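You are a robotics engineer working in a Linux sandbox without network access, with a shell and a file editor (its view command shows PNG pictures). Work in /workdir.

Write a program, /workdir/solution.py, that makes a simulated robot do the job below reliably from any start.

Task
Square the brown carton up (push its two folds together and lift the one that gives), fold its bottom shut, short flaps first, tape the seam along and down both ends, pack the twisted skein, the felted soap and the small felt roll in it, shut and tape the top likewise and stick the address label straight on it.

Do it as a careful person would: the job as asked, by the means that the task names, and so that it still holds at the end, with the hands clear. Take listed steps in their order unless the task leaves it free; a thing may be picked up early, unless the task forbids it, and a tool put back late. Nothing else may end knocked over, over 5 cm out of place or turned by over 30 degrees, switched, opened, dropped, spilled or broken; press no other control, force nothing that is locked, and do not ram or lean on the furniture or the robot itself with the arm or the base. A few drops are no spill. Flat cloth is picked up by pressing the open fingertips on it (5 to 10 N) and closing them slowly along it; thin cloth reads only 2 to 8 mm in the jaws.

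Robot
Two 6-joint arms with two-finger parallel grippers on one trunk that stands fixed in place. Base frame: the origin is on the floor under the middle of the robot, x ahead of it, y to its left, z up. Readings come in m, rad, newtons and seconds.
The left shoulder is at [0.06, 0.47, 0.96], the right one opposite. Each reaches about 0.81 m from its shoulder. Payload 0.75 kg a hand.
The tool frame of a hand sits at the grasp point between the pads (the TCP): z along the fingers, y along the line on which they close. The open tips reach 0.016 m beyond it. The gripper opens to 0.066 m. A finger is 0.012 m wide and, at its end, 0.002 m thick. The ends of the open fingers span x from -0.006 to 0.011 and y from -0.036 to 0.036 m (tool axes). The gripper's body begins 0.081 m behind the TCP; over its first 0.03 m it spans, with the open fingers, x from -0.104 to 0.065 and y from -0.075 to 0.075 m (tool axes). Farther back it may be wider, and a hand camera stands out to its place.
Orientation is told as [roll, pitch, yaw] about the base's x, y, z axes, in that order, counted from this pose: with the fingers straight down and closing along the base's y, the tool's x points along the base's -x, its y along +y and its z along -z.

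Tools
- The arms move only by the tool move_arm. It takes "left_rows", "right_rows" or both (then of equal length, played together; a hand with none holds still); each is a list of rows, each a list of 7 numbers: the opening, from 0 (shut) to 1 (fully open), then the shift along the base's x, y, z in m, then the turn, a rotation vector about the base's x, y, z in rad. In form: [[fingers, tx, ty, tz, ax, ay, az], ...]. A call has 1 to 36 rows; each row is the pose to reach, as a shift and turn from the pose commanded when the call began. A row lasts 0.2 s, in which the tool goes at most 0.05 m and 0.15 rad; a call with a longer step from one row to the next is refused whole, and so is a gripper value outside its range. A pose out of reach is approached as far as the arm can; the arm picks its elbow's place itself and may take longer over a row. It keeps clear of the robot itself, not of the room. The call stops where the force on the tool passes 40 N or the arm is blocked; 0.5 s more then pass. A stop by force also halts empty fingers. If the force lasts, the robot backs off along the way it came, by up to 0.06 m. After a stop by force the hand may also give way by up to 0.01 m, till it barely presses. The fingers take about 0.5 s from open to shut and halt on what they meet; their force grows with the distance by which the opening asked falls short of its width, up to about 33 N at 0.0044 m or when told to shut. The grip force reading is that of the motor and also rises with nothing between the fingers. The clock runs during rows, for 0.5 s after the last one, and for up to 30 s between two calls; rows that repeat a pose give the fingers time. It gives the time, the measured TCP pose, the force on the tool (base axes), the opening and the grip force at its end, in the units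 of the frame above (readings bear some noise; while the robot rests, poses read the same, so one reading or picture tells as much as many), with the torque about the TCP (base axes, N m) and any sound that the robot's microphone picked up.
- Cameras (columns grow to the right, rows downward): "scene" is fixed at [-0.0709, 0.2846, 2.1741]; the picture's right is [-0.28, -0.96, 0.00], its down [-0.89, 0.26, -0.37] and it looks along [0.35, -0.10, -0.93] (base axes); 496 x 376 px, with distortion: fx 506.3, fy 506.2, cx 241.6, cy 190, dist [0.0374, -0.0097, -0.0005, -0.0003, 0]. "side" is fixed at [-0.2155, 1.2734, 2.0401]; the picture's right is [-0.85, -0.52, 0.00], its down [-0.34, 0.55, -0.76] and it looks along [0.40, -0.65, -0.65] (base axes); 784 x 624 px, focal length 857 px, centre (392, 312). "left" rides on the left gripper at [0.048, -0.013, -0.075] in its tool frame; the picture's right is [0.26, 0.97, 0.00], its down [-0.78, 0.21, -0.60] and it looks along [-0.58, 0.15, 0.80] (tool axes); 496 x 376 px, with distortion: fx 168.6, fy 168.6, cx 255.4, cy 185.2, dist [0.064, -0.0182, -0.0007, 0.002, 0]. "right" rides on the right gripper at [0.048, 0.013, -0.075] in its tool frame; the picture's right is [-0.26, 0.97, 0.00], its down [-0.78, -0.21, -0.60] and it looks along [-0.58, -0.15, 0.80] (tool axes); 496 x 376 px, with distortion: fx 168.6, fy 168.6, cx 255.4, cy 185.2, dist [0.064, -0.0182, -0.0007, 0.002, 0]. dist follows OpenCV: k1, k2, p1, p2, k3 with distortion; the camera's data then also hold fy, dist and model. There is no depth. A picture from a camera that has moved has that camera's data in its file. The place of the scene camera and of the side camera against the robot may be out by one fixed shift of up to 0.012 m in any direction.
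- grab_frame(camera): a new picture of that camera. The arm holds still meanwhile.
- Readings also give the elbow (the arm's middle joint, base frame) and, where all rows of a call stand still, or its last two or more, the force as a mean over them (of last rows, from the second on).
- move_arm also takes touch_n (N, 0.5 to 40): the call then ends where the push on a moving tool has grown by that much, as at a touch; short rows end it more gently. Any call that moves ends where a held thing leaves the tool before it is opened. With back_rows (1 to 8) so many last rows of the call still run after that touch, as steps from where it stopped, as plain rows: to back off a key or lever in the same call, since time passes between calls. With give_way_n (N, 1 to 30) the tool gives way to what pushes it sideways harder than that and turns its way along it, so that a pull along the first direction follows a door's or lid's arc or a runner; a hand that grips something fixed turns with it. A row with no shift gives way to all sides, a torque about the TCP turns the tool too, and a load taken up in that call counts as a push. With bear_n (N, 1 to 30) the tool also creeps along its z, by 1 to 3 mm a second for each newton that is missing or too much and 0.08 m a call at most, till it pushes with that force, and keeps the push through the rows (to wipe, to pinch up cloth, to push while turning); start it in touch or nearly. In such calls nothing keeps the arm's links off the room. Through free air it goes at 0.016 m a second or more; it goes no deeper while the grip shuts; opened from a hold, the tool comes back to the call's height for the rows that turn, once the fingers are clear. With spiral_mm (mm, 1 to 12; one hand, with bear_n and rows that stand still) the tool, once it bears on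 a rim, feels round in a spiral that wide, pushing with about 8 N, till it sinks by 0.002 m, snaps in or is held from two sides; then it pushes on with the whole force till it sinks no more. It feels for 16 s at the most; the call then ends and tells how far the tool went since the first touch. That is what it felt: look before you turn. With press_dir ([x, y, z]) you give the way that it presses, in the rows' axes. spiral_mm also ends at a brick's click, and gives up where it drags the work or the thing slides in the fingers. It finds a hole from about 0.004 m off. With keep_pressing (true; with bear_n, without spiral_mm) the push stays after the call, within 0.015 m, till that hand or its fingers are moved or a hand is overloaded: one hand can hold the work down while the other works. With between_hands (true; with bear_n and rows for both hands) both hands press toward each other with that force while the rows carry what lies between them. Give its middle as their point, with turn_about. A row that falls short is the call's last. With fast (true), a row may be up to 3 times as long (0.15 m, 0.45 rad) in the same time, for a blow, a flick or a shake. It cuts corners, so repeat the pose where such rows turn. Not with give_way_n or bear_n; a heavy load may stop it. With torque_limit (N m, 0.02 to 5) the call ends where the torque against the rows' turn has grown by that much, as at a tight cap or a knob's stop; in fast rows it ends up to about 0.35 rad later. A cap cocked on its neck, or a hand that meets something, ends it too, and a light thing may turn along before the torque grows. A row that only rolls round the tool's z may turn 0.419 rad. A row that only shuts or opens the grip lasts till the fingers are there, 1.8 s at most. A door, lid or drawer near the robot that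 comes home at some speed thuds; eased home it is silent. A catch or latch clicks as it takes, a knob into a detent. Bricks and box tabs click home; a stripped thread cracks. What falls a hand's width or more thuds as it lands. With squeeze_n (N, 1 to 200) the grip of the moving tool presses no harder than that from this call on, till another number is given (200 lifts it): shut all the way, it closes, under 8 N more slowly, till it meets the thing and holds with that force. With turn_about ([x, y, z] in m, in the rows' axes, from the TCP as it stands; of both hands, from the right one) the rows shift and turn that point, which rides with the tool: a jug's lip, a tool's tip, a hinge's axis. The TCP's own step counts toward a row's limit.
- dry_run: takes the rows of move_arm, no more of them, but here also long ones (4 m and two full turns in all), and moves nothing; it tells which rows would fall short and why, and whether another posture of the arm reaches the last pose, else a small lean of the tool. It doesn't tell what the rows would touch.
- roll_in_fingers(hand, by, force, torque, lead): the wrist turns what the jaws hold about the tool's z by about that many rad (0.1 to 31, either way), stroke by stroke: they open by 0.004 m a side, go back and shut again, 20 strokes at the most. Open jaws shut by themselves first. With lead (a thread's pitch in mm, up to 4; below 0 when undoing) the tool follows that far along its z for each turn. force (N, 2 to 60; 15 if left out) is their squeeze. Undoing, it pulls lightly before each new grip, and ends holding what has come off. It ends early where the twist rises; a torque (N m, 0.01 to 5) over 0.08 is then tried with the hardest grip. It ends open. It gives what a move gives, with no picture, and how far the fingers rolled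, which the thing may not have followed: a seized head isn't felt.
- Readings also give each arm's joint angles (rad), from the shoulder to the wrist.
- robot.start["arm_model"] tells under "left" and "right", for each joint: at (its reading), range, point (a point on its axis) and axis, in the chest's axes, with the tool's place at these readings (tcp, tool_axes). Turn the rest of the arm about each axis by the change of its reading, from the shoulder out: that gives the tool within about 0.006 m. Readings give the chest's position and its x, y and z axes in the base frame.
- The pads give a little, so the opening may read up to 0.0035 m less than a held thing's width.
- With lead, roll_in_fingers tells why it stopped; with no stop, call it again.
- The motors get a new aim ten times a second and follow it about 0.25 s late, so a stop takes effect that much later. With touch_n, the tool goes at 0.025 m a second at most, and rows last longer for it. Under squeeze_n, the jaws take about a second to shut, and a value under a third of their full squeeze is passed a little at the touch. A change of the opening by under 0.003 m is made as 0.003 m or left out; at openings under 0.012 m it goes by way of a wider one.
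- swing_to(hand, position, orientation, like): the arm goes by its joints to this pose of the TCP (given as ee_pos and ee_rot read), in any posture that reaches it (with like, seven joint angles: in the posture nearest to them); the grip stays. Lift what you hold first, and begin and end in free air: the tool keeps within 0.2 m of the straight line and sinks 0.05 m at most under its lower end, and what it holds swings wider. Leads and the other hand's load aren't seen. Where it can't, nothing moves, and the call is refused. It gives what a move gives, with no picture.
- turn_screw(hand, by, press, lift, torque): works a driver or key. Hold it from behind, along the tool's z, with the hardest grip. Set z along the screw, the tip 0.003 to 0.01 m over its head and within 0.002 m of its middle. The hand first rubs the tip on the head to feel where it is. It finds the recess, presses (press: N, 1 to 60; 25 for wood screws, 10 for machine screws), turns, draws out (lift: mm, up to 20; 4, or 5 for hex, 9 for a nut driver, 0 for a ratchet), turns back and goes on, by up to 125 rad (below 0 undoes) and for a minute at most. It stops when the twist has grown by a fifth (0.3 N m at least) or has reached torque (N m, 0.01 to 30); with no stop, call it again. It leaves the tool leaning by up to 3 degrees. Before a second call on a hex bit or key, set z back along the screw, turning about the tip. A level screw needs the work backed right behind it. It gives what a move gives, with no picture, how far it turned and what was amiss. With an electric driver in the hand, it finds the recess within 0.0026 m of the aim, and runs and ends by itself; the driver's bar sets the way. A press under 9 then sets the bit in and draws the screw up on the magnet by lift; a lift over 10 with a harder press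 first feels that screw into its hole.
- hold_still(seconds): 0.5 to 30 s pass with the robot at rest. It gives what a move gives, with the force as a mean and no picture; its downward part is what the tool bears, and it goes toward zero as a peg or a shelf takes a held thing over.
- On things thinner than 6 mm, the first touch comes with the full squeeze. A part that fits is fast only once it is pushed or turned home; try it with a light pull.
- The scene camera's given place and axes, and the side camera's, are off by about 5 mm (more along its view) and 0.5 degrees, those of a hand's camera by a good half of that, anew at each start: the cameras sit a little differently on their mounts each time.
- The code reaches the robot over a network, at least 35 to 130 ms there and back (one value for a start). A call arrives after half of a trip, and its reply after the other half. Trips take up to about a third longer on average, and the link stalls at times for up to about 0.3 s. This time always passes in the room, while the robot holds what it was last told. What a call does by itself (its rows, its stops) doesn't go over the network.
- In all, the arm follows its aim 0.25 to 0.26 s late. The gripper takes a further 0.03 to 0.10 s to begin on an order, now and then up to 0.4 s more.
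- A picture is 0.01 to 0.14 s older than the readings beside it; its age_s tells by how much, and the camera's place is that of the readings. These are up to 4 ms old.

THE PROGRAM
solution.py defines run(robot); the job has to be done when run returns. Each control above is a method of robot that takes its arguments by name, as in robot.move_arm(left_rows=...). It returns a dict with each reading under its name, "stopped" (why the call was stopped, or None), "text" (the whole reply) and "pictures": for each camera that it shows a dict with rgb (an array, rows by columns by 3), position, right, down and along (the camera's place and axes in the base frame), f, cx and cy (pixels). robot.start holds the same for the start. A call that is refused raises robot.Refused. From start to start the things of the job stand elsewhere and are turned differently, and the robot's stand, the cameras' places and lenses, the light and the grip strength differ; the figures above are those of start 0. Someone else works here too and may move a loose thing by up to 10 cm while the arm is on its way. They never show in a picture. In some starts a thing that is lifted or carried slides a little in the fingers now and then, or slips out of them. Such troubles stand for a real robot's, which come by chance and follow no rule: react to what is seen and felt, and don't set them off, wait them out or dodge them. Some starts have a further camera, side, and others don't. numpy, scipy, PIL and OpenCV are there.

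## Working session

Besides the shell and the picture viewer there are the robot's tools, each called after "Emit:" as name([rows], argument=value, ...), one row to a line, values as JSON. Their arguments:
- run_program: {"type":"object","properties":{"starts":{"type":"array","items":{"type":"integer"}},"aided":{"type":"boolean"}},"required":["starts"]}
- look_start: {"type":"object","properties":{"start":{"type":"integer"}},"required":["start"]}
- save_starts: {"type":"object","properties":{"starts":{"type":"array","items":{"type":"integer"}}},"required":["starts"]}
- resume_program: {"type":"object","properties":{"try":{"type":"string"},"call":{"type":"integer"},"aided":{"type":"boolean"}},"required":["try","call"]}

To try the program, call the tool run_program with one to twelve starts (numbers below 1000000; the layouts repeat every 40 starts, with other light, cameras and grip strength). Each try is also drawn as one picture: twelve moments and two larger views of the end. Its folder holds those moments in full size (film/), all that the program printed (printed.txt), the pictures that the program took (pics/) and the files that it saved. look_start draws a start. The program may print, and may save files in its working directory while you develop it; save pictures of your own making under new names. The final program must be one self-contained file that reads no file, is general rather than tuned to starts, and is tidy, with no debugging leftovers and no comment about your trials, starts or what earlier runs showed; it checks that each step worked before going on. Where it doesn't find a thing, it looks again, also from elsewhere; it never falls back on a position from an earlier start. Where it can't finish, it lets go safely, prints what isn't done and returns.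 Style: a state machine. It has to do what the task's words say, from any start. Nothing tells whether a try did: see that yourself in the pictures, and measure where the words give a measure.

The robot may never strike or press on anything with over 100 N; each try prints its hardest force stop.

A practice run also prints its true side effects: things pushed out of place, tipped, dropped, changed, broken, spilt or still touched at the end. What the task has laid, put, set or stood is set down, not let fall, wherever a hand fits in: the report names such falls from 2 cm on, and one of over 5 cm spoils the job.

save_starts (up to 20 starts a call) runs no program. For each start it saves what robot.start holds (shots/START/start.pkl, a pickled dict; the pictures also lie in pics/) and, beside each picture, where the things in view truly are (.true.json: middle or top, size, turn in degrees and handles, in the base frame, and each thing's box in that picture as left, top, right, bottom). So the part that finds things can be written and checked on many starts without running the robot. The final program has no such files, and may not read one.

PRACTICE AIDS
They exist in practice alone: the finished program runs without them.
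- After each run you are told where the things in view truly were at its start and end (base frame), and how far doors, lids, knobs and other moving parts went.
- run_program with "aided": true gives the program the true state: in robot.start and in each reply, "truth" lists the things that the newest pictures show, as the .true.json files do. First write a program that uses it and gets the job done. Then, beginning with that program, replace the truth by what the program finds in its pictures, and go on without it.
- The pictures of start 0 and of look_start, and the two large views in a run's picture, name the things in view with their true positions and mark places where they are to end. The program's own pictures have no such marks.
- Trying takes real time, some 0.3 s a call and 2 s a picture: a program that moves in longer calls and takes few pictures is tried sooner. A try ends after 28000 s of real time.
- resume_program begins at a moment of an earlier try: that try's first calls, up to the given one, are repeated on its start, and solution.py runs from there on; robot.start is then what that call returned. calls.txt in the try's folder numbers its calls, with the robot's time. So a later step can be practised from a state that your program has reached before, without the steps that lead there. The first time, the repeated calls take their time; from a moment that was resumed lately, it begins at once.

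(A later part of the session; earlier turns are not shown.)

```bash
cd /workdir; sed -n 1,420p dev/src/c_job.py
```

```text
# ---------------------------------------------------------------- the job

# A short flap only passes between long flaps that lean a little outward.
AJAR = -6.0
GUN_WEIGHT = 3.5 * Z
# The way of the gun's roller, in stretches of points: toward the far end, up from the top, pitch of the gun, push
# toward the far end and push down.
UP_THE_WALL = [[(0.15, 0.05, -90), (0.15, -0.055, -92)],
               [(0.125, -0.06, -93), (0.119, -0.06, -93, -7)],
               [(0.119, -0.03, -95, -7), (0.119, -0.01, -100, -7)]]
ONTO_THE_TOP = [[(0.119, 0.004, -108, -7), (0.115, 0.016, -114, -4), (0.095, 0.014, -116, 0, 2.5)],
                [(0.067, 0.012, -116, 0, 7.5)],
                [(0.03, 0.012, -110, 0, 7.5)]]
ALONG_THE_TOP = [[(0.0, 0.012, -110, 0, 7.5), (-0.03, 0.012, -115, 0, 7.5)],
                 [(-0.06, 0.012, -125, 0, 7.5), (-0.08, 0.012, -135, 0, 7.5)],
                 [(-0.105, 0.012, -146, 0, 7.5), (-0.134, 0.006, -148, 0, 2.5), (-0.132, -0.003, -148)]]
DOWN_THE_WALL = [[(-0.122, -0.003, -148), (-0.119, -0.002, -148, 6), (-0.119, -0.022, -148, 6)],
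                 [(-0.119, -0.046, -148, 6)]]
# The things to pack and where each is laid: from the carton's middle toward its far end and to the left, and the height
# from which it is lowered by feel. They keep to the near end, so that the far flap has room to be creased.
ITEMS = {"skein": (-0.025, -0.034, 0.043), "soap": (-0.025, 0.029, 0.05), "roll": (-0.033, -0.007, 0.057)}
SIZES = {"skein": (0.15, 0.038, 0.037), "roll": (0.13, 0.037, 0.038), "soap": (0.082, 0.054, 0.032)}
# Where the left hand looks from at first (x, y, z, heading, tilt, roll); the right hand mirrors it.
SURVEY = [(0.30, 0.42, 1.02, 0, 15, 0), (0.33, 0.45, 0.98, -50, 30, 0), (0.34, 0.33, 1.0, -60, 45, 50),
          (0.33, 0.22, 0.98, -30, 20, 90), (0.28, 0.18, 1.0, -20, 35, 0), (0.32, 0.17, 0.96, -50, 40, -60),
          (0.30, 0.20, 1.0, 20, 35, -40), (0.33, 0.30, 0.97, 40, 25, 0), (0.27, 0.33, 1.03, -15, 45, 0),
          (0.2, 0.27, 1.04, -10, 20, 0)]


def apart(a, b):
    """How far two places (x, y, yaw) differ, with a turn counted 0.1 m from its middle."""
    return norm(np.subtract(a[:2], b[:2])) + 0.1 * abs(math.radians(wrap(a[2] - b[2], 180)))


def footprint(name, place):
    """The blocks that a thing fills."""
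    parts = {"gun": [((0.04, 0.0085), (0.104, 0.104, 0.058)), ((-0.09, -0.018), (0.13, 0.024, 0.046)), ((0.12, -0.035), (0.07, 0.06, 0.054))],
             "label": [((0.026, 0), (0.13, 0.12, 0.075))]}.get(name) or [((0, 0), SIZES[name])]
    return [block(level(place) + rot(Z, place[2]) @ vec(*middle, size[2] / 2), place[2], size) for middle, size in parts]


def lying(place, opening):
    """The carton that lies on a long wall at a place, with the short walls raised by an angle."""
    return Carton("lying", *(place + 0.072 * cos(opening) * heading(place[2])), opening - 90)


class Job:
    """A state machine: each state does one step, checks it and names the next state."""

    def __init__(self, robot):
        self.hands = Hands(robot)
        self.L, self.R, self.eyes = self.hands.L, self.hands.R, Eyes(self.hands)
        self.go, self.solid = self.hands.go, self.hands.solid
        self.places, self.flat, self.opening, self.carton, self.front = {}, None, 0, None, 0.2
        self.visits, self.packed = collections.Counter(), set()

    # ------------------------------------------------------------ looking

    def lookout(self, arm, target, bearing=105, rise=42, away=0.27):
        """A pose from which the hand's camera has a target clear of the fingers."""
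        toward = bearing * arm.side
        return target + away * (cos(rise) * heading(toward) + sin(rise) * Z), lean(toward + 180, 78 - rise), 1, NONE

    def note(self, name, place):
        self.places[name], self.solid[name] = place, footprint(name, place)

    def locate(self, name, arm):
        """Find a thing anew: from where the hand is, else from other sides. Tells whether it lay as it was thought to."""
        old, views = self.places[name], [self.eyes.look(arm), self.eyes.look()]
        for bearing in (None, 130, 175, 90):
            if bearing:
                self.hands.travel({arm: self.lookout(arm, level(old), -bearing, 55, 0.3)})
                views = views[-2:] + [self.eyes.look(arm), self.eyes.look()]
            place, score = spot(name, views, old, 0.25 if bearing else 0.13)
            if score > 0.45:
                self.note(name, place)
                return not bearing and apart(old, place) < 0.015
        raise Trouble(f"the {name} is not to be seen")

    def reach_for(self, arm, name, options, way_for):
        """Travel to the start of the best way to a thing and make sure that it still lies there; gives that way."""
        for _ in range(4):
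            chosen = self.hands.enter(arm, options, way_for, [name])
            if self.locate(name, arm):
                break
        return way_for(*chosen)

    def watch(self, *arms, doubt=(24, 24, 24, 24)):
        """Find the carton anew; these arms are free to go and look."""
        for bearing, span in ((105, 0.03), (135, 0.13), (80, 0.13)):
            if arms:
                self.hands.travel({arm: self.lookout(arm, self.carton.middle, bearing) for arm in arms})
            numbers, share = self.carton.fit(self.eyes.look_all(), span, doubt)
            if share > 0.64:
                self.carton.numbers = numbers
                self.solid["carton"] = self.carton.blocks()
                return
        raise Trouble("the carton does not show as it should")

    def watch_lying(self, wide=0.132):
        """Find the lying carton anew, flat or opened by some angle; tells whether it shows."""
        views = self.eyes.look_all()

        def find(place, angle, span):
            if angle < 5:
                return *find_flat(views, place, span, min(40, 8 + 230 * span)), 0
            numbers, share = lying(place, angle).fit(views, span, np.zeros(4))
            return numbers[:3] + 0.072 * sin(numbers[3]) * heading(numbers[2]), share, 90 + numbers[3]

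        others = sorted((a for a in (0, 12, 26, 42, 58, 74, 88) if abs(a - self.opening) > 5), key=lambda a: abs(a - self.opening))
        for angle, span in [(self.opening, 0.024), (self.opening, wide)] + [(a, wide) for a in others]:
            place, share, angle = find(self.flat, angle, span)
            if share > 0.6:
                place, share, angle = find(place, angle, 0.006)
            if share > 0.72:
                self.flat, self.opening, self.carton = place, angle, lying(place, angle)
                self.solid["carton"] = self.carton.blocks() if angle else []
                return True
        return False

    def lies_still(self):
        place, opening = self.flat, self.opening
        return self.watch_lying() and apart(place, self.flat) < 0.008 and abs(opening - self.opening) < 6

    def inspect_lying(self):
        """Look at the lying carton with both hands, and name the step that it is ready for."""
        middle = level(self.flat, TABLE + 0.07 * sin(self.opening)) + 0.07 * cos(self.opening) * heading(self.flat[2])
        for bearing, away, wide in ((125, 0.27, 0.132), (100, 0.33, 0.25)):
            self.hands.travel({arm: self.lookout(arm, middle, bearing, away=away) for arm in (self.L, self.R)})
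            if self.watch_lying(wide):
                return "make_room" if self.opening < 14 else "flatten" if self.opening < 72 else "stand_up"
        raise Trouble("the lying carton is not to be seen")

    def survey(self):
        """Look round with both hands, calibrate on what is seen and find the things."""
        self.solid["back"], views = [between((0.5, -1, 0), (1, 1, 1.04))], []
        for x, y, z, toward, tilt, roll in SURVEY:
            self.hands.travel({arm: (vec(x, y * arm.side, z), lean(toward * arm.side, tilt, roll * arm.side), 1)
                               for arm in (self.L, self.R)})
            views += [self.eyes.look(self.L), self.eyes.look(self.R)]
        views.append(self.eyes.look())
        self.flat, share = self.eyes.calibrate(views)
        if share < 0.55:
            return "survey"
        self.front = table_front(views)
        self.solid["back"] = [between((self.front + 0.35, -0.02, 0), (1, 0.7, 1.04)), between((self.front + 0.49, -1, 0), (1, 1, 1.1))]
        for name in PARTS:
            side = 1 if name in ITEMS else -1
            place, score = spot(name, [v for v in views if not v.arm or v.arm.side == side], (self.front + 0.2, 0.36 * side), 0.3)
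            if score < 0.4:
                return "survey"
            self.note(name, place)
        return "make_room"

    # ------------------------------------------------------------ squaring the carton

    def berth(self, yaw, wish, nearest=0.36, high=0.18):
        """A place for the standing carton at the table's front, as near to the y wished for as other things allow."""
        x = max(nearest, self.front + 0.03 + 0.05 * abs(cos(yaw)) + 0.025 * abs(sin(yaw)))
        rim = np.array([rot(Z, yaw) @ vec(a, b, 0.03) for a in np.linspace(-0.105, 0.105, 5) for b in (-0.07, 0, 0.07)])
        things = [b for name in ITEMS for b in self.solid.get(name, [])]
        hand = self.R.balls(*self.to_handle(25, 0)[-1], 1)

        def cost(y):
            balls = np.column_stack([rim + vec(x, y, TABLE), np.full(len(rim), 0.045)])
            walls = block((x, y, TABLE), yaw, (LONG + 0.03, SHORT + 0.03, 2 * high))
            return abs(y - wish) + 8 * overlap(balls, self.solid["gun"]) + 5 * overlap(balls, things) + 8 * overlap(hand, [walls])

        return vec(x, min(np.arange(-0.08, 0.12, 0.005), key=cost), yaw)

    def taping_berth(self):
        """With the seam across the right arm, the gun reaches both of its ends."""
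        return self.berth(ramp(self.front, 0.29, 0.37, -26, -33), ramp(self.front, 0.29, 0.37, 0.015, -0.01),
                          0.385 if self.carton.pose == "upright" else 0.36)

    def crowding(self, place, fingers=True):
        """How much the flat carton, and the fingers at its folds, would run into other things at this place."""
        spots = [(x, y, 0.012) for x in (-0.097, -0.04, 0.18, 0.237) for y in np.linspace(-0.113, 0.113, 7)]
        spots += [(-0.128, y, 0.022) for y in (-0.02, 0.02)] * fingers + [(0.272, y, 0.024) for y in (-0.01, 0.01)] * fingers
        balls = np.array([(*(level(place, TABLE + 0.019) + rot(Z, place[2]) @ vec(x, y, 0)), radius) for x, y, radius in spots])
        return overlap(balls, self.solid["gun"]) + 0.5 * overlap(balls, [b for name in ITEMS for b in self.solid[name]])

    def make_room(self):
        """Slide the flat carton to where both hands get at its folds."""
        def cost(place):
            fold = level(place) + 0.26 * heading(place[2])
            return (10 * self.crowding(place) + 3 * max(0.0, abs(place[0] - x - 0.01) - 0.02) + max(0.0, abs(place[1] - 0.12) - 0.04)
                    + 4 * max(0.0, norm(fold - level(self.R.shoulder)) - 0.58) + 0.004 * max(0.0, abs(place[2] + 86) - 8)
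                    + 0.3 * apart(place, self.flat) + 5 * self.crowding((place + self.flat) / 2, False))

        x, start = max(0.37, self.front + 0.07), self.flat
        goal = min((vec(x + dx, start[1] + dy, yaw) for dx in (-0.015, 0, 0.02, 0.04)
                    for dy in np.arange(-0.1, 0.061, 0.01) for yaw in range(-102, -69, 6)), key=cost)
        if cost(start) < cost(goal) + 0.07 * self.visits["make_room"]:
            return "square"

        def drag(along, toward, tilt):
            R, places = lean(toward, tilt), [start + (goal - start) * k for k in (0, 0.5, 1)]
            way = [tip_at(level(p, TABLE + 0.007) + along * heading(p[2]), rot(Z, p[2] - start[2]) @ R, 1,
                          4 * units(level(p - start, 0)) - 6 * Z) for p in places]
            return [(way[0][0] + 0.06 * Z, R, 1, NONE)] + way + [(way[-1][0] + 0.1 * Z, way[-1][1], 1, NONE)]

        options = {arm: [(5 * abs(along - 0.07) + 0.02 * tilt, along, azimuth(level(start) + along * heading(start[2]) - arm.shoulder), tilt)
                         for along in (-0.03, 0.02, 0.07, 0.12, 0.17) for tilt in (0, 6, 12)] for arm in (self.L, self.R)}
        arm = min(options, key=lambda arm: self.hands.choose(arm, options[arm], drag)[2])
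        way = drag(*self.hands.enter(arm, options[arm], drag))
        if self.lies_still():
            self.go({arm: way[1:-1]}, step=0.01)
            self.go({arm: (arm.p + 0.08 * Z, None, None, NONE)})
            self.flat = goal
        return "inspect_lying"

    def square(self):
        """Push the two folds together, lift the right one, and bend the walls well over so that they spring back square."""
        L, R, yaw = self.L, self.R, self.flat[2]
        e, shift = heading(yaw), np.clip(self.flat[1] - 0.05, 0.05, 0.12)
        left, right = level(self.flat) - 0.128 * e, level(self.flat) + 0.268 * e

        def both(up, inward=0.0, force=0.0):
            return {L: tip_at(left + inward * e + up * Z, lean(yaw, 4), 0.6, force * e),
                    R: tip_at(right - inward * e + up * Z, lean(yaw + 180, 14), 0, -force * e)}

        def lifted(angles, effort=1.0):
            ways = {L: [], R: []}
            for angle in angles:
                slide, force = ramp(angle, 30, 90, 0, 1), effort * np.interp(angle, [0, 10, 30, 60, 90], [17, 15, 10, 7, 6])
                arc = SHORT * ((cos(angle) - 1) * e + sin(angle) * Z)
                ways[L].append(tip_at(left + slide * (shift * e + 0.008 * Z), lean(yaw, ramp(angle, 14, 85, 4, 52)), None, force * e))
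                ways[R].append(tip_at(right + slide * (shift * e - 0.025 * Z) + arc, lean(yaw + 180, ramp(angle, 40, 90, 14, 0)), None, -force * e))
            return ways

        def over(angle, force):
            return tip_at(top + 0.125 * (cos(angle) * e + (sin(angle) - 1) * Z),
                          lean(yaw + 160, ramp(angle, 100, 140, 0, 25), -20), None, force * (-4 * e - 10 * Z))

        self.hands.travel({arm: (p, axes, 1) for arm, (p, axes, *_) in both(0.09).items()})
        if not self.lies_still():
            return "inspect_lying"
        self.go(both(0.015), step=0.02, free=True)
        self.hands.settle(L, R, within=0.003)
        self.go(both(-0.006), step=0.005)
        left[2], right[2] = L.tip[2] + 0.0028, R.tip[2] + 0.003
        self.go(both(0.0), step=0.005)
        self.hands.creep(both(0.0, 0.018), 4)
        self.go(both(0.0, 0.02, 2), step=0.005)
        left, right = L.tip, R.tip
        self.go(lifted([0]), step=0.005)
        span = norm(L.tip - R.tip)
        self.go(lifted([2, 4, 6, 8, 10, 14, 18, 22, 26, 30]), step=0.006)
        if not 0.004 < span - norm(L.tip - R.tip) < 0.03:
            self.go(lifted([20, 10, 4], 0.4), step=0.01)
            self.go({arm: [(arm.p + k * 0.02 * e + 0.005 * Z, None, None, NONE), (arm.p + k * 0.04 * e + 0.09 * Z,)]
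                     for arm, k in ((L, -1), (R, 1))})
            return "inspect_lying"
        self.go(lifted(range(40, 91, 10)), step=0.01)
        self.flat, self.opening, top = self.flat + shift * e, 84, R.tip - 0.004 * Z
        self.go({R: tip_at(top, R.aim[1], None, -5 * e - 10 * Z)}, step=0.005)
        self.go({L: [tip_at(L.tip + 0.05 * Z - 0.03 * e, L.aim[1], None, NONE), tip_at(left + 0.19 * Z - 0.1 * e, lean(yaw, 13))]})
        self.go({R: [over(angle, ramp(angle, 90, 120, 1, 0.3)) for angle in range(95, 151, 5)]}, step=0.01)
        self.go({R: [over(angle, 0) for angle in range(150, 99, -10)] + [(top + 0.06 * Z,), (top + 0.1 * Z + 0.02 * e,)]}, step=0.02)
        self.solid["carton"] = lying(self.flat, self.opening).blocks()
        return "inspect_lying"

    def flatten(self):
        """Press a carton that is only ajar flat again, to begin anew."""
        e, axes = heading(self.flat[2]), lean(self.flat[2] + 180, 10)
        way = [tip_at(level(self.flat, TABLE + 0.004) + (0.05 + SHORT * cos(angle)) * e + SHORT * sin(angle) * Z, axes, 1, -5 * Z)
               for angle in np.linspace(self.opening, 0, 8)]
        self.hands.travel({self.R: (way[0][0] + 0.04 * Z, axes, 1)})
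        self.go({self.R: way + [(way[-1][0] + 0.1 * Z, axes, 1, NONE)]}, step=0.015)
        self.opening = 8
        return "inspect_lying"

    # ------------------------------------------------------------ holding the carton by a flap

    def pinch_pose(self, flap, angle, along, tilt, roll, radius=0.05):
        """The pose with a flap between the fingers; they lean by tilt in its plane."""
        _, run, inward, up = self.carton.crease(flap)
        axes = np.column_stack([run, np.cross(up, run), up]) @ lean(0, tilt, roll)
        return self.carton.on_flap(flap, angle, radius) + along * run, rot(np.cross(up, inward), angle) @ axes

    def pinch(self, arm, flap, options, onward=lambda p, R, *more: []):
        """Take hold of a flap. Options: dislike, along, tilt, roll and what more the way onward needs. Gives that way."""
        def way(along, tilt, roll, *more):
            p, R = self.pinch_pose(flap, self.carton.flaps[flap], along, tilt, roll)
            off = self.pinch_pose(flap, self.carton.flaps[flap], along, tilt, roll, 0.11)[0]
            poses = [(off - 0.02 * R[:, 2], R, 1, NONE), (p, R)] + onward(p, R, *more)
            return poses + [self.withdrawn(*poses[-1])]

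        for _ in range(3):
            chosen = self.hands.enter(arm, options, way)
            poses = way(*chosen)
            self.go({arm: poses[1]}, step=0.015)
            self.hands.jaws([arm], 0)
            if 0.001 < arm.width < 0.009:
                arm.holds = "carton"
                return poses[2:-1], *chosen[3:]
            self.let_go(arm)
            self.watch(arm, doubt=(48,) * 4)
        raise Trouble("a flap does not let itself be taken")

    @staticmethod
    def withdrawn(p, R):
        return p - 0.035 * R[:, 2] + 0.025 * Z, R

    def let_go(self, *arms):
        self.hands.jaws(arms, 1, NONE)
        self.go({arm: self.withdrawn(*arm.aim) for arm in arms})

    def swing(self, p, R, after, heights, sense=1):
        """The way of a hand that holds the carton while this turns into another pose; heights are those of its middle."""
        start, axis = self.carton, sense * rotvec(after.attitude @ self.carton.attitude.T)
        way = []
        for k, height in zip(np.linspace(0, 1, len(heights)), heights):
            Q = rot(Z, start.yaw + k * (after.yaw - start.yaw)) @ turn(k * axis) @ rot(Z, -start.yaw)
            way.append((level(start.middle + k * (after.middle - start.middle), TABLE + height) + Q @ (p - start.middle), Q @ R))
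        return way

    def set_down(self, arm, way, after):
        self.go({arm: way[:-1]}, step=0.025)
        self.go({arm: (*way[-1], None, -2 * Z)}, step=0.01)
        self.carton, self.solid["carton"] = after, after.blocks()

    def carry(self, arm, place):
        """Slide the carton, which this hand holds, to a place."""
        after = Carton(self.carton.pose, *place)
        after.numbers[3:] = self.carton.numbers[3:]
        lift = self.carton.lift
        self.set_down(arm, self.swing(*arm.aim, after, (lift + 0.004, lift + 0.01, lift + 0.01, lift + 0.01, lift + 0.008, lift)), after)

    def stand_up(self):
        """Take a short bottom flap and stand the carton on its other end."""
        goals = {yaw: Carton("bottom up", *self.berth(yaw, 0.03), self.carton.numbers[3]) for yaw in (-85, -70, -55)}

        def onward(p, R, yaw):
            return self.swing(p, R, goals[yaw], (0.074, 0.13, 0.17, 0.18, 0.185, 0.175, 0.16, 0.1215))

        options = [(0.01 * abs(tilt - 45) + 0.01 * abs(yaw + 85) + 5 * abs(along + 0.015), along, tilt, roll, yaw)
                   for along in (-0.015, -0.04) for tilt in (30, 45, 55) for roll in (0, 180) for yaw in goals]
        way, yaw = self.pinch(self.L, NEAR, options, onward)
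        self.set_down(self.L, way, goals[yaw])
        self.let_go(self.L)
        self.watch(self.L, self.R)
        return "fold_far"

    # ------------------------------------------------------------ shutting an end

    def hold(self, arm, along, place):
        """Take the right long flap toward one end, raise it upright, slide the carton to a place, and press it down."""
        carton, after = self.carton, Carton(self.carton.pose, *place)

        def onward(p, axes, *grasp):
            raised = [self.pinch_pose(RIGHT, angle, *grasp) for angle in np.linspace(carton.flaps[RIGHT], AJAR, 4)]
            return raised + self.swing(*raised[-1], after, [after.lift] * 3)

        grasps = [(along, -np.sign(along) * tilt, roll) for tilt in (0, 10, 20, 30, 42) for roll in (0, 180)]
        way, *_ = self.pinch(arm, RIGHT, [(0.02 * abs(abs(grasp[1]) - 20), *grasp, *grasp) for grasp in grasps], onward)
        self.go({arm: [(*pose, None, -2 * Z) for pose in way[:4]]}, step=0.012)
        carton.flaps[RIGHT] = AJAR
        if apart(after.numbers, carton.numbers) > 0.025:
            self.carry(arm, place)
        self.go({arm: (None, None, None, -4 * Z)})
        self.watch(self.hands.other(arm))

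    def fold_far(self):
        """Crease the far flap so that it stays down; with the right wall held, the push also brings the walls square."""
        L, R = self.L, self.R
        self.hold(L, 0.055, self.berth(-80, 0.02))
        carton = self.carton
        seam, left = heading(carton.yaw), heading(carton.yaw + 90)
        corner = level(carton.crease(RIGHT)[0], carton.crease(FAR)[0][2]) + 0.107 * seam
        outside = np.dot(carton.on_flap(FAR, min(0.0, carton.flaps[FAR]), 0.05) - corner, seam) + 0.035
        lever = np.clip(-0.0065 * carton.numbers[3], 0.05, 0.1)

        def fold(tilt):
            path = ((-outside - 0.01, lever, 0.11), (-outside, lever, 0.05), (0, lever, 0.05), (0.024, lever, 0.044),
                    (0.042, lever, 0.026), (0.046, lever, 0), (0.046, lever, -0.006), (0.042, 0.1, -0.008), (0.042, 0.1, -0.028))
            return [tip_at(corner + (0.036 - inside) * seam + across * left + z * Z, lean(carton.yaw + 90, tilt), 1)
                    for inside, across, z in path]

        way = fold(*self.hands.enter(R, [(0.02 * tilt, tilt) for tilt in (6, 12, 18, 26)], fold, ["carton"]))
        self.go({R: way[1]}, free=True)
        self.go({R: way[2:]}, step=0.01)
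        self.go({R: [(R.aim[0] + 0.002 * seam, None, grip) for grip in (0.8, 0.6, 0.4, 0.2)]})
        self.hands.jaws([R], 0)
        self.hands.jaws([R], 1)
        self.go({R: (R.aim[0] + 0.13 * Z - 0.02 * left,)}, step=0.02)
        carton.numbers[:4], carton.flaps[FAR] = (*(corner - 0.107 * seam + 0.072 * left)[:2], carton.yaw, 0), 92
        self.let_go(L)
        self.watch(L, R, doubt=(48, 24, 24, 24))
        return "fold_near" if carton.flaps[FAR] > 80 else "fold_far"

    def fold_near(self):
        """One finger of the left hand folds the near flap and keeps it down; the other one backs the left wall."""
        L, R = self.L, self.R
        self.hold(R, -0.025, self.taping_berth())
        carton = self.carton
        seam, left, axes = heading(carton.yaw), heading(carton.yaw + 90), lean(carton.yaw, 35)
        angles = np.linspace(min(0.0, carton.flaps[NEAR]), 102, 9)
        way = [tip_at(carton.on_flap(NEAR, angle, 0.05, 0.003) + 0.077 * left, axes, 1, 2.5 * (cos(angle) * seam - sin(angle) * Z))
               for angle in angles]
        self.hands.travel({L: (way[0][0] + 0.04 * Z - 0.05 * seam, axes, 1)})
        self.go({L: (way[0][0] - 0.03 * seam,)}, free=True)
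        self.go({L: way + [(way[-1][0] - 0.033 * (1 - grip) * left, None, grip) for grip in (0.85, 0.7, 0.55, 0.44)],
                 R: [(None, None, None, -2 * cos(angle) * seam - 4 * Z) for angle in (*angles, 90)]}, step=0.01)
        carton.flaps[NEAR] = 100
        self.let_go(R)
        self.watch(R, doubt=(24, 24, 100, 24))
        return "fold_right"

    def fold_right(self):
        """Fold the right long flap over the short ones, pushing against the left hand."""
        L, R, carton = self.L, self.R, self.carton
        inward, angles = carton.crease(RIGHT)[2], np.linspace(min(0.0, carton.flaps[RIGHT]), 90, 10)

        def push(skew, tilt, roll):
            axes = lean(azimuth(inward) + skew, tilt, roll)
            shift = -0.038 * heading(carton.yaw) - 0.034 * axes[:, 1] * np.sign(axes[2, 1])
```

```bash
cd /workdir; sed -n 420,760p dev/src/c_job.py; cat dev/src/d_run.py
```

```text
            shift = -0.038 * heading(carton.yaw) - 0.034 * axes[:, 1] * np.sign(axes[2, 1])
            arc = [tip_at(carton.on_flap(RIGHT, angle, ramp(angle, 45, 90, 0.056, 0.045), 0.004) + shift, axes, 1,
                          5 * cos(angle) * inward - np.interp(angle, [0, 45, 90], [2, 5, 12]) * Z) for angle in angles]
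            return [(arc[0][0] - 0.05 * inward + 0.02 * Z, axes, 1), (arc[0][0] - 0.03 * inward, axes)] + arc

        options = [(0.02 * abs(skew) + 0.02 * abs(tilt - 45), skew, tilt, roll) for skew in (0, 12, 24) for tilt in (35, 45, 55) for roll in (90, -90)]
        way = push(*self.hands.enter(R, options, push))
        self.go({R: way[1]}, free=True)
        self.go({R: way[2:], L: [(None, None, None, -4.5 * cos(angle) * inward - 2.5 * Z) for angle in angles]}, step=0.012)
        carton.flaps[RIGHT] = 90
        self.watch(doubt=(0, 12, 0, 48))
        return "fold_left"

    def fold_left(self):
        """Fold the left long flap, and hold both long flaps down with the left hand."""
        L, R, carton = self.L, self.R, self.carton
        inward, axes = carton.crease(LEFT)[2], lean(carton.yaw, 35)

        def straddle(angle):
            grip = ramp(angle, 60, 90, 1, 0.8)
            point = carton.on_flap(LEFT, angle, ramp(angle, 0, 90, 0.055, 0.048), 0.0025) - 0.07 * heading(carton.yaw)
            return tip_at(point + 0.033 * grip * inward, axes, grip,
                          ramp(angle, 0, 20, 0, 6) * cos(angle) * inward - np.interp(angle, [0, 60, 90], [0, 6, 16]) * Z)

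        self.go({L: [(L.aim[0] + 0.025 * Z - 0.004 * inward, None, None, NONE), (L.aim[0] + 0.05 * Z - 0.006 * inward, axes, 1)]}, step=0.015)
        self.go({L: [straddle(angle) for angle in (0, 10, 20, 30, 45, 55, 65, 75, 85, 90)]}, step=0.01)
        self.go({R: [(R.p + 0.03 * Z, None, None, NONE), (R.p + 0.08 * Z + 0.06 * inward,)]})
        carton.flaps[:] = 90
        self.watch(R, doubt=(0, 24, 0, 24))
        return "take_gun"

    # ------------------------------------------------------------ taping

    def to_handle(self, tilt, skew):
        """The way down to the tape gun's handle."""
        place = self.places["gun"]
        p, axes = level(place, TABLE + 0.029) + rot(Z, place[2]) @ HANDLE, lean(place[2] + skew, tilt, 180)
        return [(p + 0.13 * Z, axes), (p + 0.04 * Z, axes), (p, axes)]

    def seat_cost(self, seat):
        return self.R.rate(self.taping(seat))[0]

    def take_gun(self):
        R = self.R
        options = [(self.seat_cost(gun_seat(tilt)) + 0.04 * abs(skew), tilt, skew) for tilt in range(20, 41, 5) for skew in (-6, -3, 0, 3, 6)]
        way = self.reach_for(R, "gun", options, self.to_handle)
        self.go({R: (*way[1], 1)}, free=True)
        self.go({R: way[2]}, step=0.012)
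        self.hands.jaws([R], 0)
        if not 0.018 < R.width < 0.026:
            self.let_go(R)
            return "take_gun"
        R.holds, self.solid["gun"], self.way_back = "gun", [], way
        self.go({R: (*way[0], None, GUN_WEIGHT)}, step=0.015)
        return "right_gun"

    def right_gun(self):
        """A gun that has sagged in the fingers shortens the reach: it is set right against the carton's side."""
        R, right = self.R, heading(self.carton.yaw - 90)
        self.seat_gun()
        best = min(map(gun_seat, range(20, 46, 5)), key=self.seat_cost)
        if self.seat_cost(self.seat) < self.seat_cost(best) + 0.7 or self.seat[1][2, 0] < best[1][2, 0] + 0.07:
            return "tape"

        def way(x, pitch):
            poses = [(self.gun_pose(seat, x, z, pitch), off) for seat, z, off in
                     ((self.seat, 0.04, 0.14), (self.seat, -0.025, 0.125), (self.seat, -0.025, 0.103), (best, -0.025, 0.1), (best, -0.02, 0.125), (best, 0.05, 0.125))]
            return [(p + off * right, *more) for (p, *more), off in poses]

        options = [(3 * abs(x - 0.04), x, pitch) for x in (0.0, 0.04, 0.08) for pitch in (-70, -90, -110, -130)]
        self.go({R: way(*self.hands.enter(R, options, way))}, step=0.012, swing=0.06)
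        return "right_gun"

    def put_gun(self):
        R = self.R
        self.seat_gun()
        way = [(p - axes @ (self.seat[0] + self.seat[1] @ HANDLE), axes) for p, axes in self.way_back]
        self.hands.enter(R, [(0.0,)], lambda: way)
        self.go({R: [way[1], (way[2][0] + 0.002 * Z, None, None, 0.3 * GUN_WEIGHT)]}, step=0.009)
        self.hands.jaws([R], 1, NONE)
        self.go({R: way[0]})
        self.note("gun", self.places["gun"])
        self.watch(self.L, R, doubt=(0, 24, 0, 24))
        return "tip_over" if self.carton.pose == "bottom up" else "take_label"

    def seat_gun(self):
        """Look how the gun sits in the right hand."""
        (origin, axes), share = find_held_gun(self.eyes.look(self.R), self.R.p, self.R.R)
        if share < 0.55:
            raise Trouble("the tape gun is not in the hand")
        self.seat = origin, axes
        self.R.load = np.array([(*(origin + axes @ part), radius) for part, radius in
                                ((HUB, 0.058), (ROLLER - 0.02 * X, 0.035), (HANDLE - 0.09 * X, 0.018))])

    @property
    def roller(self):
        return self.seat[0] + self.seat[1] @ ROLLER

    def gun_pose(self, seat, x, z, pitch, forward=0.0, down=0.0):
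        seam = heading(self.carton.yaw)
        nose, side = sin(pitch) * Z - cos(pitch) * seam, np.cross(seam, Z)
        axes = np.column_stack([nose, np.cross(side, nose), side]) @ seat[1].T
        return self.carton.top + x * seam + z * Z - axes @ (seat[0] + seat[1] @ ROLLER), axes, None, GUN_WEIGHT + forward * seam - down * Z

    def taping(self, seat):
        return [self.gun_pose(seat, *point) for point in sum(UP_THE_WALL + ONTO_THE_TOP + ALONG_THE_TOP + DOWN_THE_WALL, [])]

    def roll_tape(self, stretches):
        """Gives the number of rips heard: the tape rips every few centimetres while it unrolls."""
        self.hands.heard = ""
        for stretch in stretches:
            self.seat_gun()
            self.go({self.R: [self.gun_pose(self.seat, *point) for point in stretch]}, step=0.007)
            self.R.steer(heading(self.carton.yaw + 90), self.roller)
        return self.hands.heard.count("rip")

    def steady(self):
        """Press the shut carton down with the left hand, beside the seam."""
        inward = self.carton.crease(LEFT)[2]

        def press(roll):
            point, axes = self.carton.top - 0.047 * inward + 0.015 * heading(self.carton.yaw), lean(azimuth(inward), 45, roll)
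            return [tip_at(point + 0.05 * Z - 0.02 * inward, axes, 0, NONE), tip_at(point + 0.012 * Z, axes), tip_at(point, axes, 0, -12 * Z)]

        way = press(*self.hands.enter(self.L, [(0.0, roll) for roll in (90, -90)], press))
        self.go({self.L: way[1]}, free=True)
        self.go({self.L: way[2]}, step=0.006)

    def tape(self):
        """Roll tape up the far wall, along the seam and down the near wall, and tear it off over the blade.

        The left hand holds the flaps down till the tape does, and then steps aside.
        """
        L, R, left = self.L, self.R, heading(self.carton.yaw + 90)
        self.hands.enter(R, [(0.0,)], lambda: self.taping(self.seat), ["carton", "hand"])
        laid = self.roll_tape(UP_THE_WALL + ONTO_THE_TOP) >= 3
        if laid and L.grip:
            self.go({L: [(L.p + 0.04 * Z, None, None, NONE), (L.p + 0.05 * Z + 0.1 * left,)]}, step=0.02)
            self.steady()
        laid = laid and self.roll_tape(ALONG_THE_TOP) >= 4 and self.roll_tape(DOWN_THE_WALL) >= 1
        x, _, z = (R.p + R.R @ self.roller - self.carton.top) @ rot(Z, self.carton.yaw)
        pitch = ramp(x, -0.12, 0.12, -130, -95)
        self.go({R: [self.gun_pose(self.seat, 1.3 * x, z + up, pitch) for up in (0.015, 0.15)]}, step=0.02)
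        if not laid or "snap" not in self.hands.heard:
            return "right_gun"
        self.go({L: [(L.p + 0.03 * Z, None, None, NONE), (L.p + 0.06 * Z + 0.08 * left, None, 1)]}, step=0.02)
        return "put_gun"

    # ------------------------------------------------------------ turning the carton over

    def tip_over(self):
        """Take the carton between both hands and turn it onto its far end."""
        carton, after = self.carton, Carton("on end", *self.berth(0, 0.05))

        def turned(arm, spin, slant):
            inward = heading(carton.yaw - 90 * arm.side)
            axes = rot(heading(carton.yaw + 90), -spin) @ lean(azimuth(inward), 90 - slant)
            p = tip_at(carton.middle - 0.05 * heading(carton.yaw) - 0.0735 * inward + 0.009 * Z, axes)[0]
            poses = self.swing(p, axes, after, (0.138, 0.162, 0.176, 0.179, 0.171, 0.153, 0.125), -1)
            pushes = [10 * heading(yaw - 90 * arm.side) for yaw in np.linspace(carton.yaw, after.yaw, len(poses))]
            end, last, out = poses[-1][0] - 0.019 * Z, poses[-1][1], -unit(pushes[-1])
            return ([(p - 0.05 * inward + 0.05 * Z, axes, 0.7, NONE), (p - 0.025 * inward, axes), (p - 0.003 * inward, axes), (p, axes, 0.7, pushes[0])]
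                    + [(*pose, None, push) for pose, push in zip(poses, pushes)]
                    + [(end, last), (end, last, None, NONE), (end + 0.03 * out, last), (end + 0.05 * out + 0.07 * Z, last)])

        ways, options = {}, [(0.03 * abs(slant - 7), spin, slant) for spin in (30, 45, 65, 85) for slant in (3, 7, 12)]
        for arm in (self.L, self.R):
            ways[arm] = turned(arm, *self.hands.enter(arm, options, lambda *chosen: turned(arm, *chosen), ["carton", "hand"]))
        self.go({arm: way[1] for arm, way in ways.items()}, free=True)
        for part, step in ((slice(2, 4), 0.01), (slice(4, -4), 0.02), (slice(-4, -1), 0.008), (slice(-1, None), 0.03)):
            self.go({arm: way[part] for arm, way in ways.items()}, step=step)
        self.carton, self.solid["carton"] = after, after.blocks()
        self.watch(self.L, self.R)
        return "set_upright"

    def set_upright(self):
        """Take the left flap and stand the carton on its taped bottom."""
        goals = {yaw: Carton("upright", *self.berth(yaw, ramp(self.front, 0.28, 0.38, 0.04, 0.09))) for yaw in (-20, -10, 0, 10)}

        def onward(p, R, yaw):
            return self.swing(p, R, goals[yaw], (0.109, 0.135, 0.145, 0.142, 0.13, 0.112, 0.088, 0.052))

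        options = [(0.01 * abs(tilt - 40) + 0.01 * abs(yaw + 20), 0.015, -tilt, roll, yaw)
                   for tilt in (20, 30, 40) for roll in (0, 180) for yaw in goals]
        way, yaw = self.pinch(self.L, LEFT, options, onward)
        self.set_down(self.L, way, goals[yaw])
        self.let_go(self.L)
        self.watch(self.L, self.R)
        return "spread"

    # ------------------------------------------------------------ packing

    def both_sides(self, way_for):
        """Lead each hand along its way for the long flap on its side, both at once, so that their pushes cancel."""
        ways, options = {}, [(0.01 * abs(tilt - 15), tilt, roll) for tilt in (5, 15, 25, 35, 45) for roll in (0, 180)]
        for arm, flap in ((self.L, LEFT), (self.R, RIGHT)):
            ways[arm] = way_for(flap, *self.hands.enter(arm, options, lambda *chosen: way_for(flap, *chosen), ["carton", "hand"]))
        self.go({arm: way[1] for arm, way in ways.items()}, free=True)
        self.go({arm: way[2:-1] for arm, way in ways.items()}, step=0.01)
        self.go({arm: way[-1] for arm, way in ways.items()})

    def spread(self):
        """Bend both long flaps outward, so that a hand fits between them."""
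        carton = self.carton

        def bend(flap, tilt, roll):
            inward = carton.crease(flap)[2]
            axes = rot(np.cross(inward, Z), 20) @ lean(carton.yaw, tilt, roll)
            finger = 0.033 * axes[:, 1] * np.sign(axes[:, 1] @ inward)
            arc = [tip_at(carton.on_flap(flap, angle, 0.046, -0.002) - finger, axes, 1, 6 * (sin(angle) * Z - cos(angle) * inward))
                   for angle in np.linspace(carton.flaps[flap], -80, 7)]
            return ([(arc[0][0] + 0.02 * inward + z * Z, axes, 1, NONE) for z in (0.07, 0)] + arc
                    + [(arc[-1][0] + 0.09 * Z, axes, 1, NONE)])

        self.both_sides(bend)
        carton.flaps[[LEFT, RIGHT]] = -40
        self.watch(self.L, self.R, doubt=(24, 48, 24, 48))
        return "pack" if max(carton.flaps[[LEFT, RIGHT]]) < -25 else "spread"

    def unpacked(self):
        """Look into the carton; gives the things that are not in it."""
        carton = self.carton
        self.hands.travel({self.L: tip_at(carton.middle + 0.15 * Z - 0.01 * heading(carton.yaw), lean(carton.yaw - 10, 14, 180), 1)})
        view = self.eyes.look(self.L)
        floor = level(carton.middle, TABLE + 0.035) + np.array([rot(Z, carton.yaw) @ vec(x, y, 0) for x in np.linspace(-0.1, 0.1, 41)
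                                                                for y in np.linspace(-0.065, 0.065, 27)])
        self.packed |= {name for name in ITEMS if (view.shows(PARTS[name][0][0], floor) > 0).sum() > 15}
        return [name for name in ITEMS if name not in self.packed]

    def pack(self):
        """Lay the next thing into the carton: two side by side, the third in the groove between them."""
        L, carton, missing = self.L, self.carton, self.unpacked()
        if not missing:
            return "gather"
        name = missing[0]
        width, (along, aside, high) = SIZES[name][1], ITEMS[name]

        def take(turned, tilt):
            place, grip = self.places[name], min(1.0, (width + 0.022) / JAWS)
            return [tip_at(level(place, TABLE + z), lean(place[2] + turned, tilt), grip, NONE) for z in (0.11, 0.05, 0.007)]

        way = self.reach_for(L, name, [(0.03 * abs(tilt - 4), turned, tilt) for turned in (0, 180) for tilt in (-8, 4, 14)], take)
        self.go({L: way[1]}, free=True)
        self.hands.settle(L, within=0.002)
        self.go({L: way[2]}, step=0.01)
        self.hands.jaws([L], 0)
        if not width - 0.014 < L.width < width + 0.005:
            self.hands.jaws([L], 1)
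            self.go({L: way[0]})
            return "pack"
        L.holds, self.solid[name] = name, []
        L.load = np.array([(k * (SIZES[name][0] / 2 - 0.015), 0, 0.004, 0.028) for k in (-1, 0, 1)])
        self.go({L: way[0][:2]}, step=0.015)
        bed = level(carton.middle) + rot(Z, carton.yaw) @ vec(along, aside, 0)
        seam = heading(carton.yaw)
        shaft = [tip_at(bed + k * (0.007 + along) * -seam + z * Z, rot(seam, 410 * aside * slant) @ lean(carton.yaw, tilt))
                 for k, z, slant, tilt in ((1, 0.215, 0, 22), (1, 0.14, 0, 14), (1, 0.09, 1, 10), (0, high + 0.01, 1, 2), (0, high, 1, 2))]
        self.hands.travel({L: shaft[0]})
        self.go({L: shaft[1:3]}, step=0.02, free=True)
        self.go({L: shaft[3:]}, step=0.012)
        self.hands.lower(L, high - 0.015)
        self.hands.jaws([L], min(1.0, (width + 0.009) / JAWS))
        self.go({L: [(L.aim[0] + 0.035 * Z,)] + shaft[2::-1]}, step=0.015)
        return "pack"

    def gather(self):
        """Bend both long flaps in, so that they spring back upright."""
        carton = self.carton

        def bend(flap, tilt, roll):
            inward = carton.crease(flap)[2]
            axes = rot(np.cross(inward, Z), 24) @ lean(carton.yaw, tilt, roll)
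            arc = [tip_at(carton.on_flap(flap, angle, 0.048, 0.004) + min(0.0, 0.03 * sin(angle)) * inward, axes, 0, 4 * inward)
                   for angle in np.linspace(carton.flaps[flap], -8 - 0.55 * carton.flaps[flap], 7)]
            return ([(arc[0][0] - 0.015 * inward + z * Z, axes, 0, NONE) for z in (0.07, 0)] + arc
                    + [(arc[-1][0] - 0.05 * inward, axes, 0, NONE), (arc[-1][0] - 0.06 * inward + 0.07 * Z, axes)])

        self.both_sides(bend)
        carton.flaps[[LEFT, RIGHT]] = AJAR
        self.watch(self.L, self.R, doubt=(24, 48, 24, 48))
        return "fold_far" if carton.flaps[LEFT] > -14 else "gather"

    # ------------------------------------------------------------ labelling

    def laying(self, toward, axes):
        """The way that sets the hanging end of the label on the carton and lowers the rest after it."""
        end = self.carton.top + 0.052 * heading(toward) - 0.024 * heading(self.carton.yaw + 90)
        return [tip_at(end - 0.092 * cos(angle) * heading(toward) + (0.095 * sin(angle) + up) * Z, rot(Z, toward) @ axes)
                for angle, up in ((45, 0.035), (45, 0), (30, 0), (15, 0), (4, 0))]

    def take_label(self):
        """Pinch the label's free edge and peel it off the dispenser."""
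        R = self.R

        def peel(skew, roll, turned):
            place, axes = self.places["label"], lean(0, 55, roll) @ rot(Y, skew)
            edge, back = level(place, TABLE + 0.081) - 0.044 * heading(place[2]), -rot(Z, place[2]) @ unit(level(axes[:, 2], 0) + 0.3 * X)
            way = [tip_at(edge + far * back + up * Z, rot(Z, place[2]) @ axes) for far, up in ((0.06, 0.05), (0.04, 0), (0, 0), (0.01, 0.09))]
            return way + self.laying(self.carton.yaw + turned, axes)

        options = [(0.0003 * skew ** 2, skew, roll, turned) for skew in range(-60, 61, 15) for roll in (90, -90) for turned in (0, 180)]
        way = self.reach_for(R, "label", options, peel)
        self.go({R: (*way[1][:2], 0.7)}, free=True)
        self.hands.settle(R)
        self.go({R: way[2]}, step=0.008)
        self.hands.settle(R, within=0.002)
        self.hands.jaws([R], 0)
        R.holds, R.load, self.label_grip = "label", np.array([(0, 0, 0.075, 0.05)]), rot(Z, -self.places["label"][2]) @ R.R
        self.go({R: way[3]}, step=0.008)
        self.hands.enter(R, [(0.0,)], lambda: way[4:])
        return "stick_label"

    def stick_label(self):
        """Lay the label along the seam, hold it down while the right fingers slide off it, and press it on."""
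        L, R, carton = self.L, self.R, self.carton
        toward = carton.yaw + 180 * ((R.R @ self.label_grip.T @ X) @ heading(carton.yaw) < 0)
        ahead, left, way = heading(toward), heading(carton.yaw + 90), self.laying(toward, self.label_grip)
        self.go({R: way[0]})
        self.hands.settle(R)
        self.eyes.look_all()
        self.go({R: way[1:]}, step=0.006)

        def dab(along, across, tilt, roll):
            point, axes = carton.top + along * ahead + (across - 0.024) * left, lean(carton.yaw - 90, tilt, roll)
            return [tip_at(point + z * Z, axes, 0.6, push * Z) for z, push in ((0.025, 0), (0, -6), (0.025, 0))]

        options = [(0.02 * tilt, tilt, roll) for tilt in (15, 25, 35, 45) for roll in (0, 180)]
        chosen = self.hands.enter(L, options, lambda *pose: dab(0.022, 0.01, *pose))
        self.go({L: dab(0.022, 0.01, *chosen)[1]}, step=0.005)
        self.hands.jaws([R], 0.15)
        self.go({R: (R.aim[0] - 0.04 * ahead,)}, step=0.004)
        self.go({R: (R.aim[0] - 0.02 * ahead - 0.08 * left + 0.05 * Z,), L: dab(0.022, 0.01, *chosen)[2]})
        self.hands.travel({R: self.lookout(R, carton.middle, away=0.33)})
        for corner in ((-0.025, 0.02), (-0.025, -0.02), (0.025, -0.02), (0.025, 0.02)):
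            self.go({L: dab(*corner, *chosen)}, step=0.008)
        self.watch(L, R, doubt=(0, 24, 0, 24))
        return "done"


def run(robot):
    job, state = Job(robot), "survey"
    while state != "done":
        state = getattr(job, state)()
```

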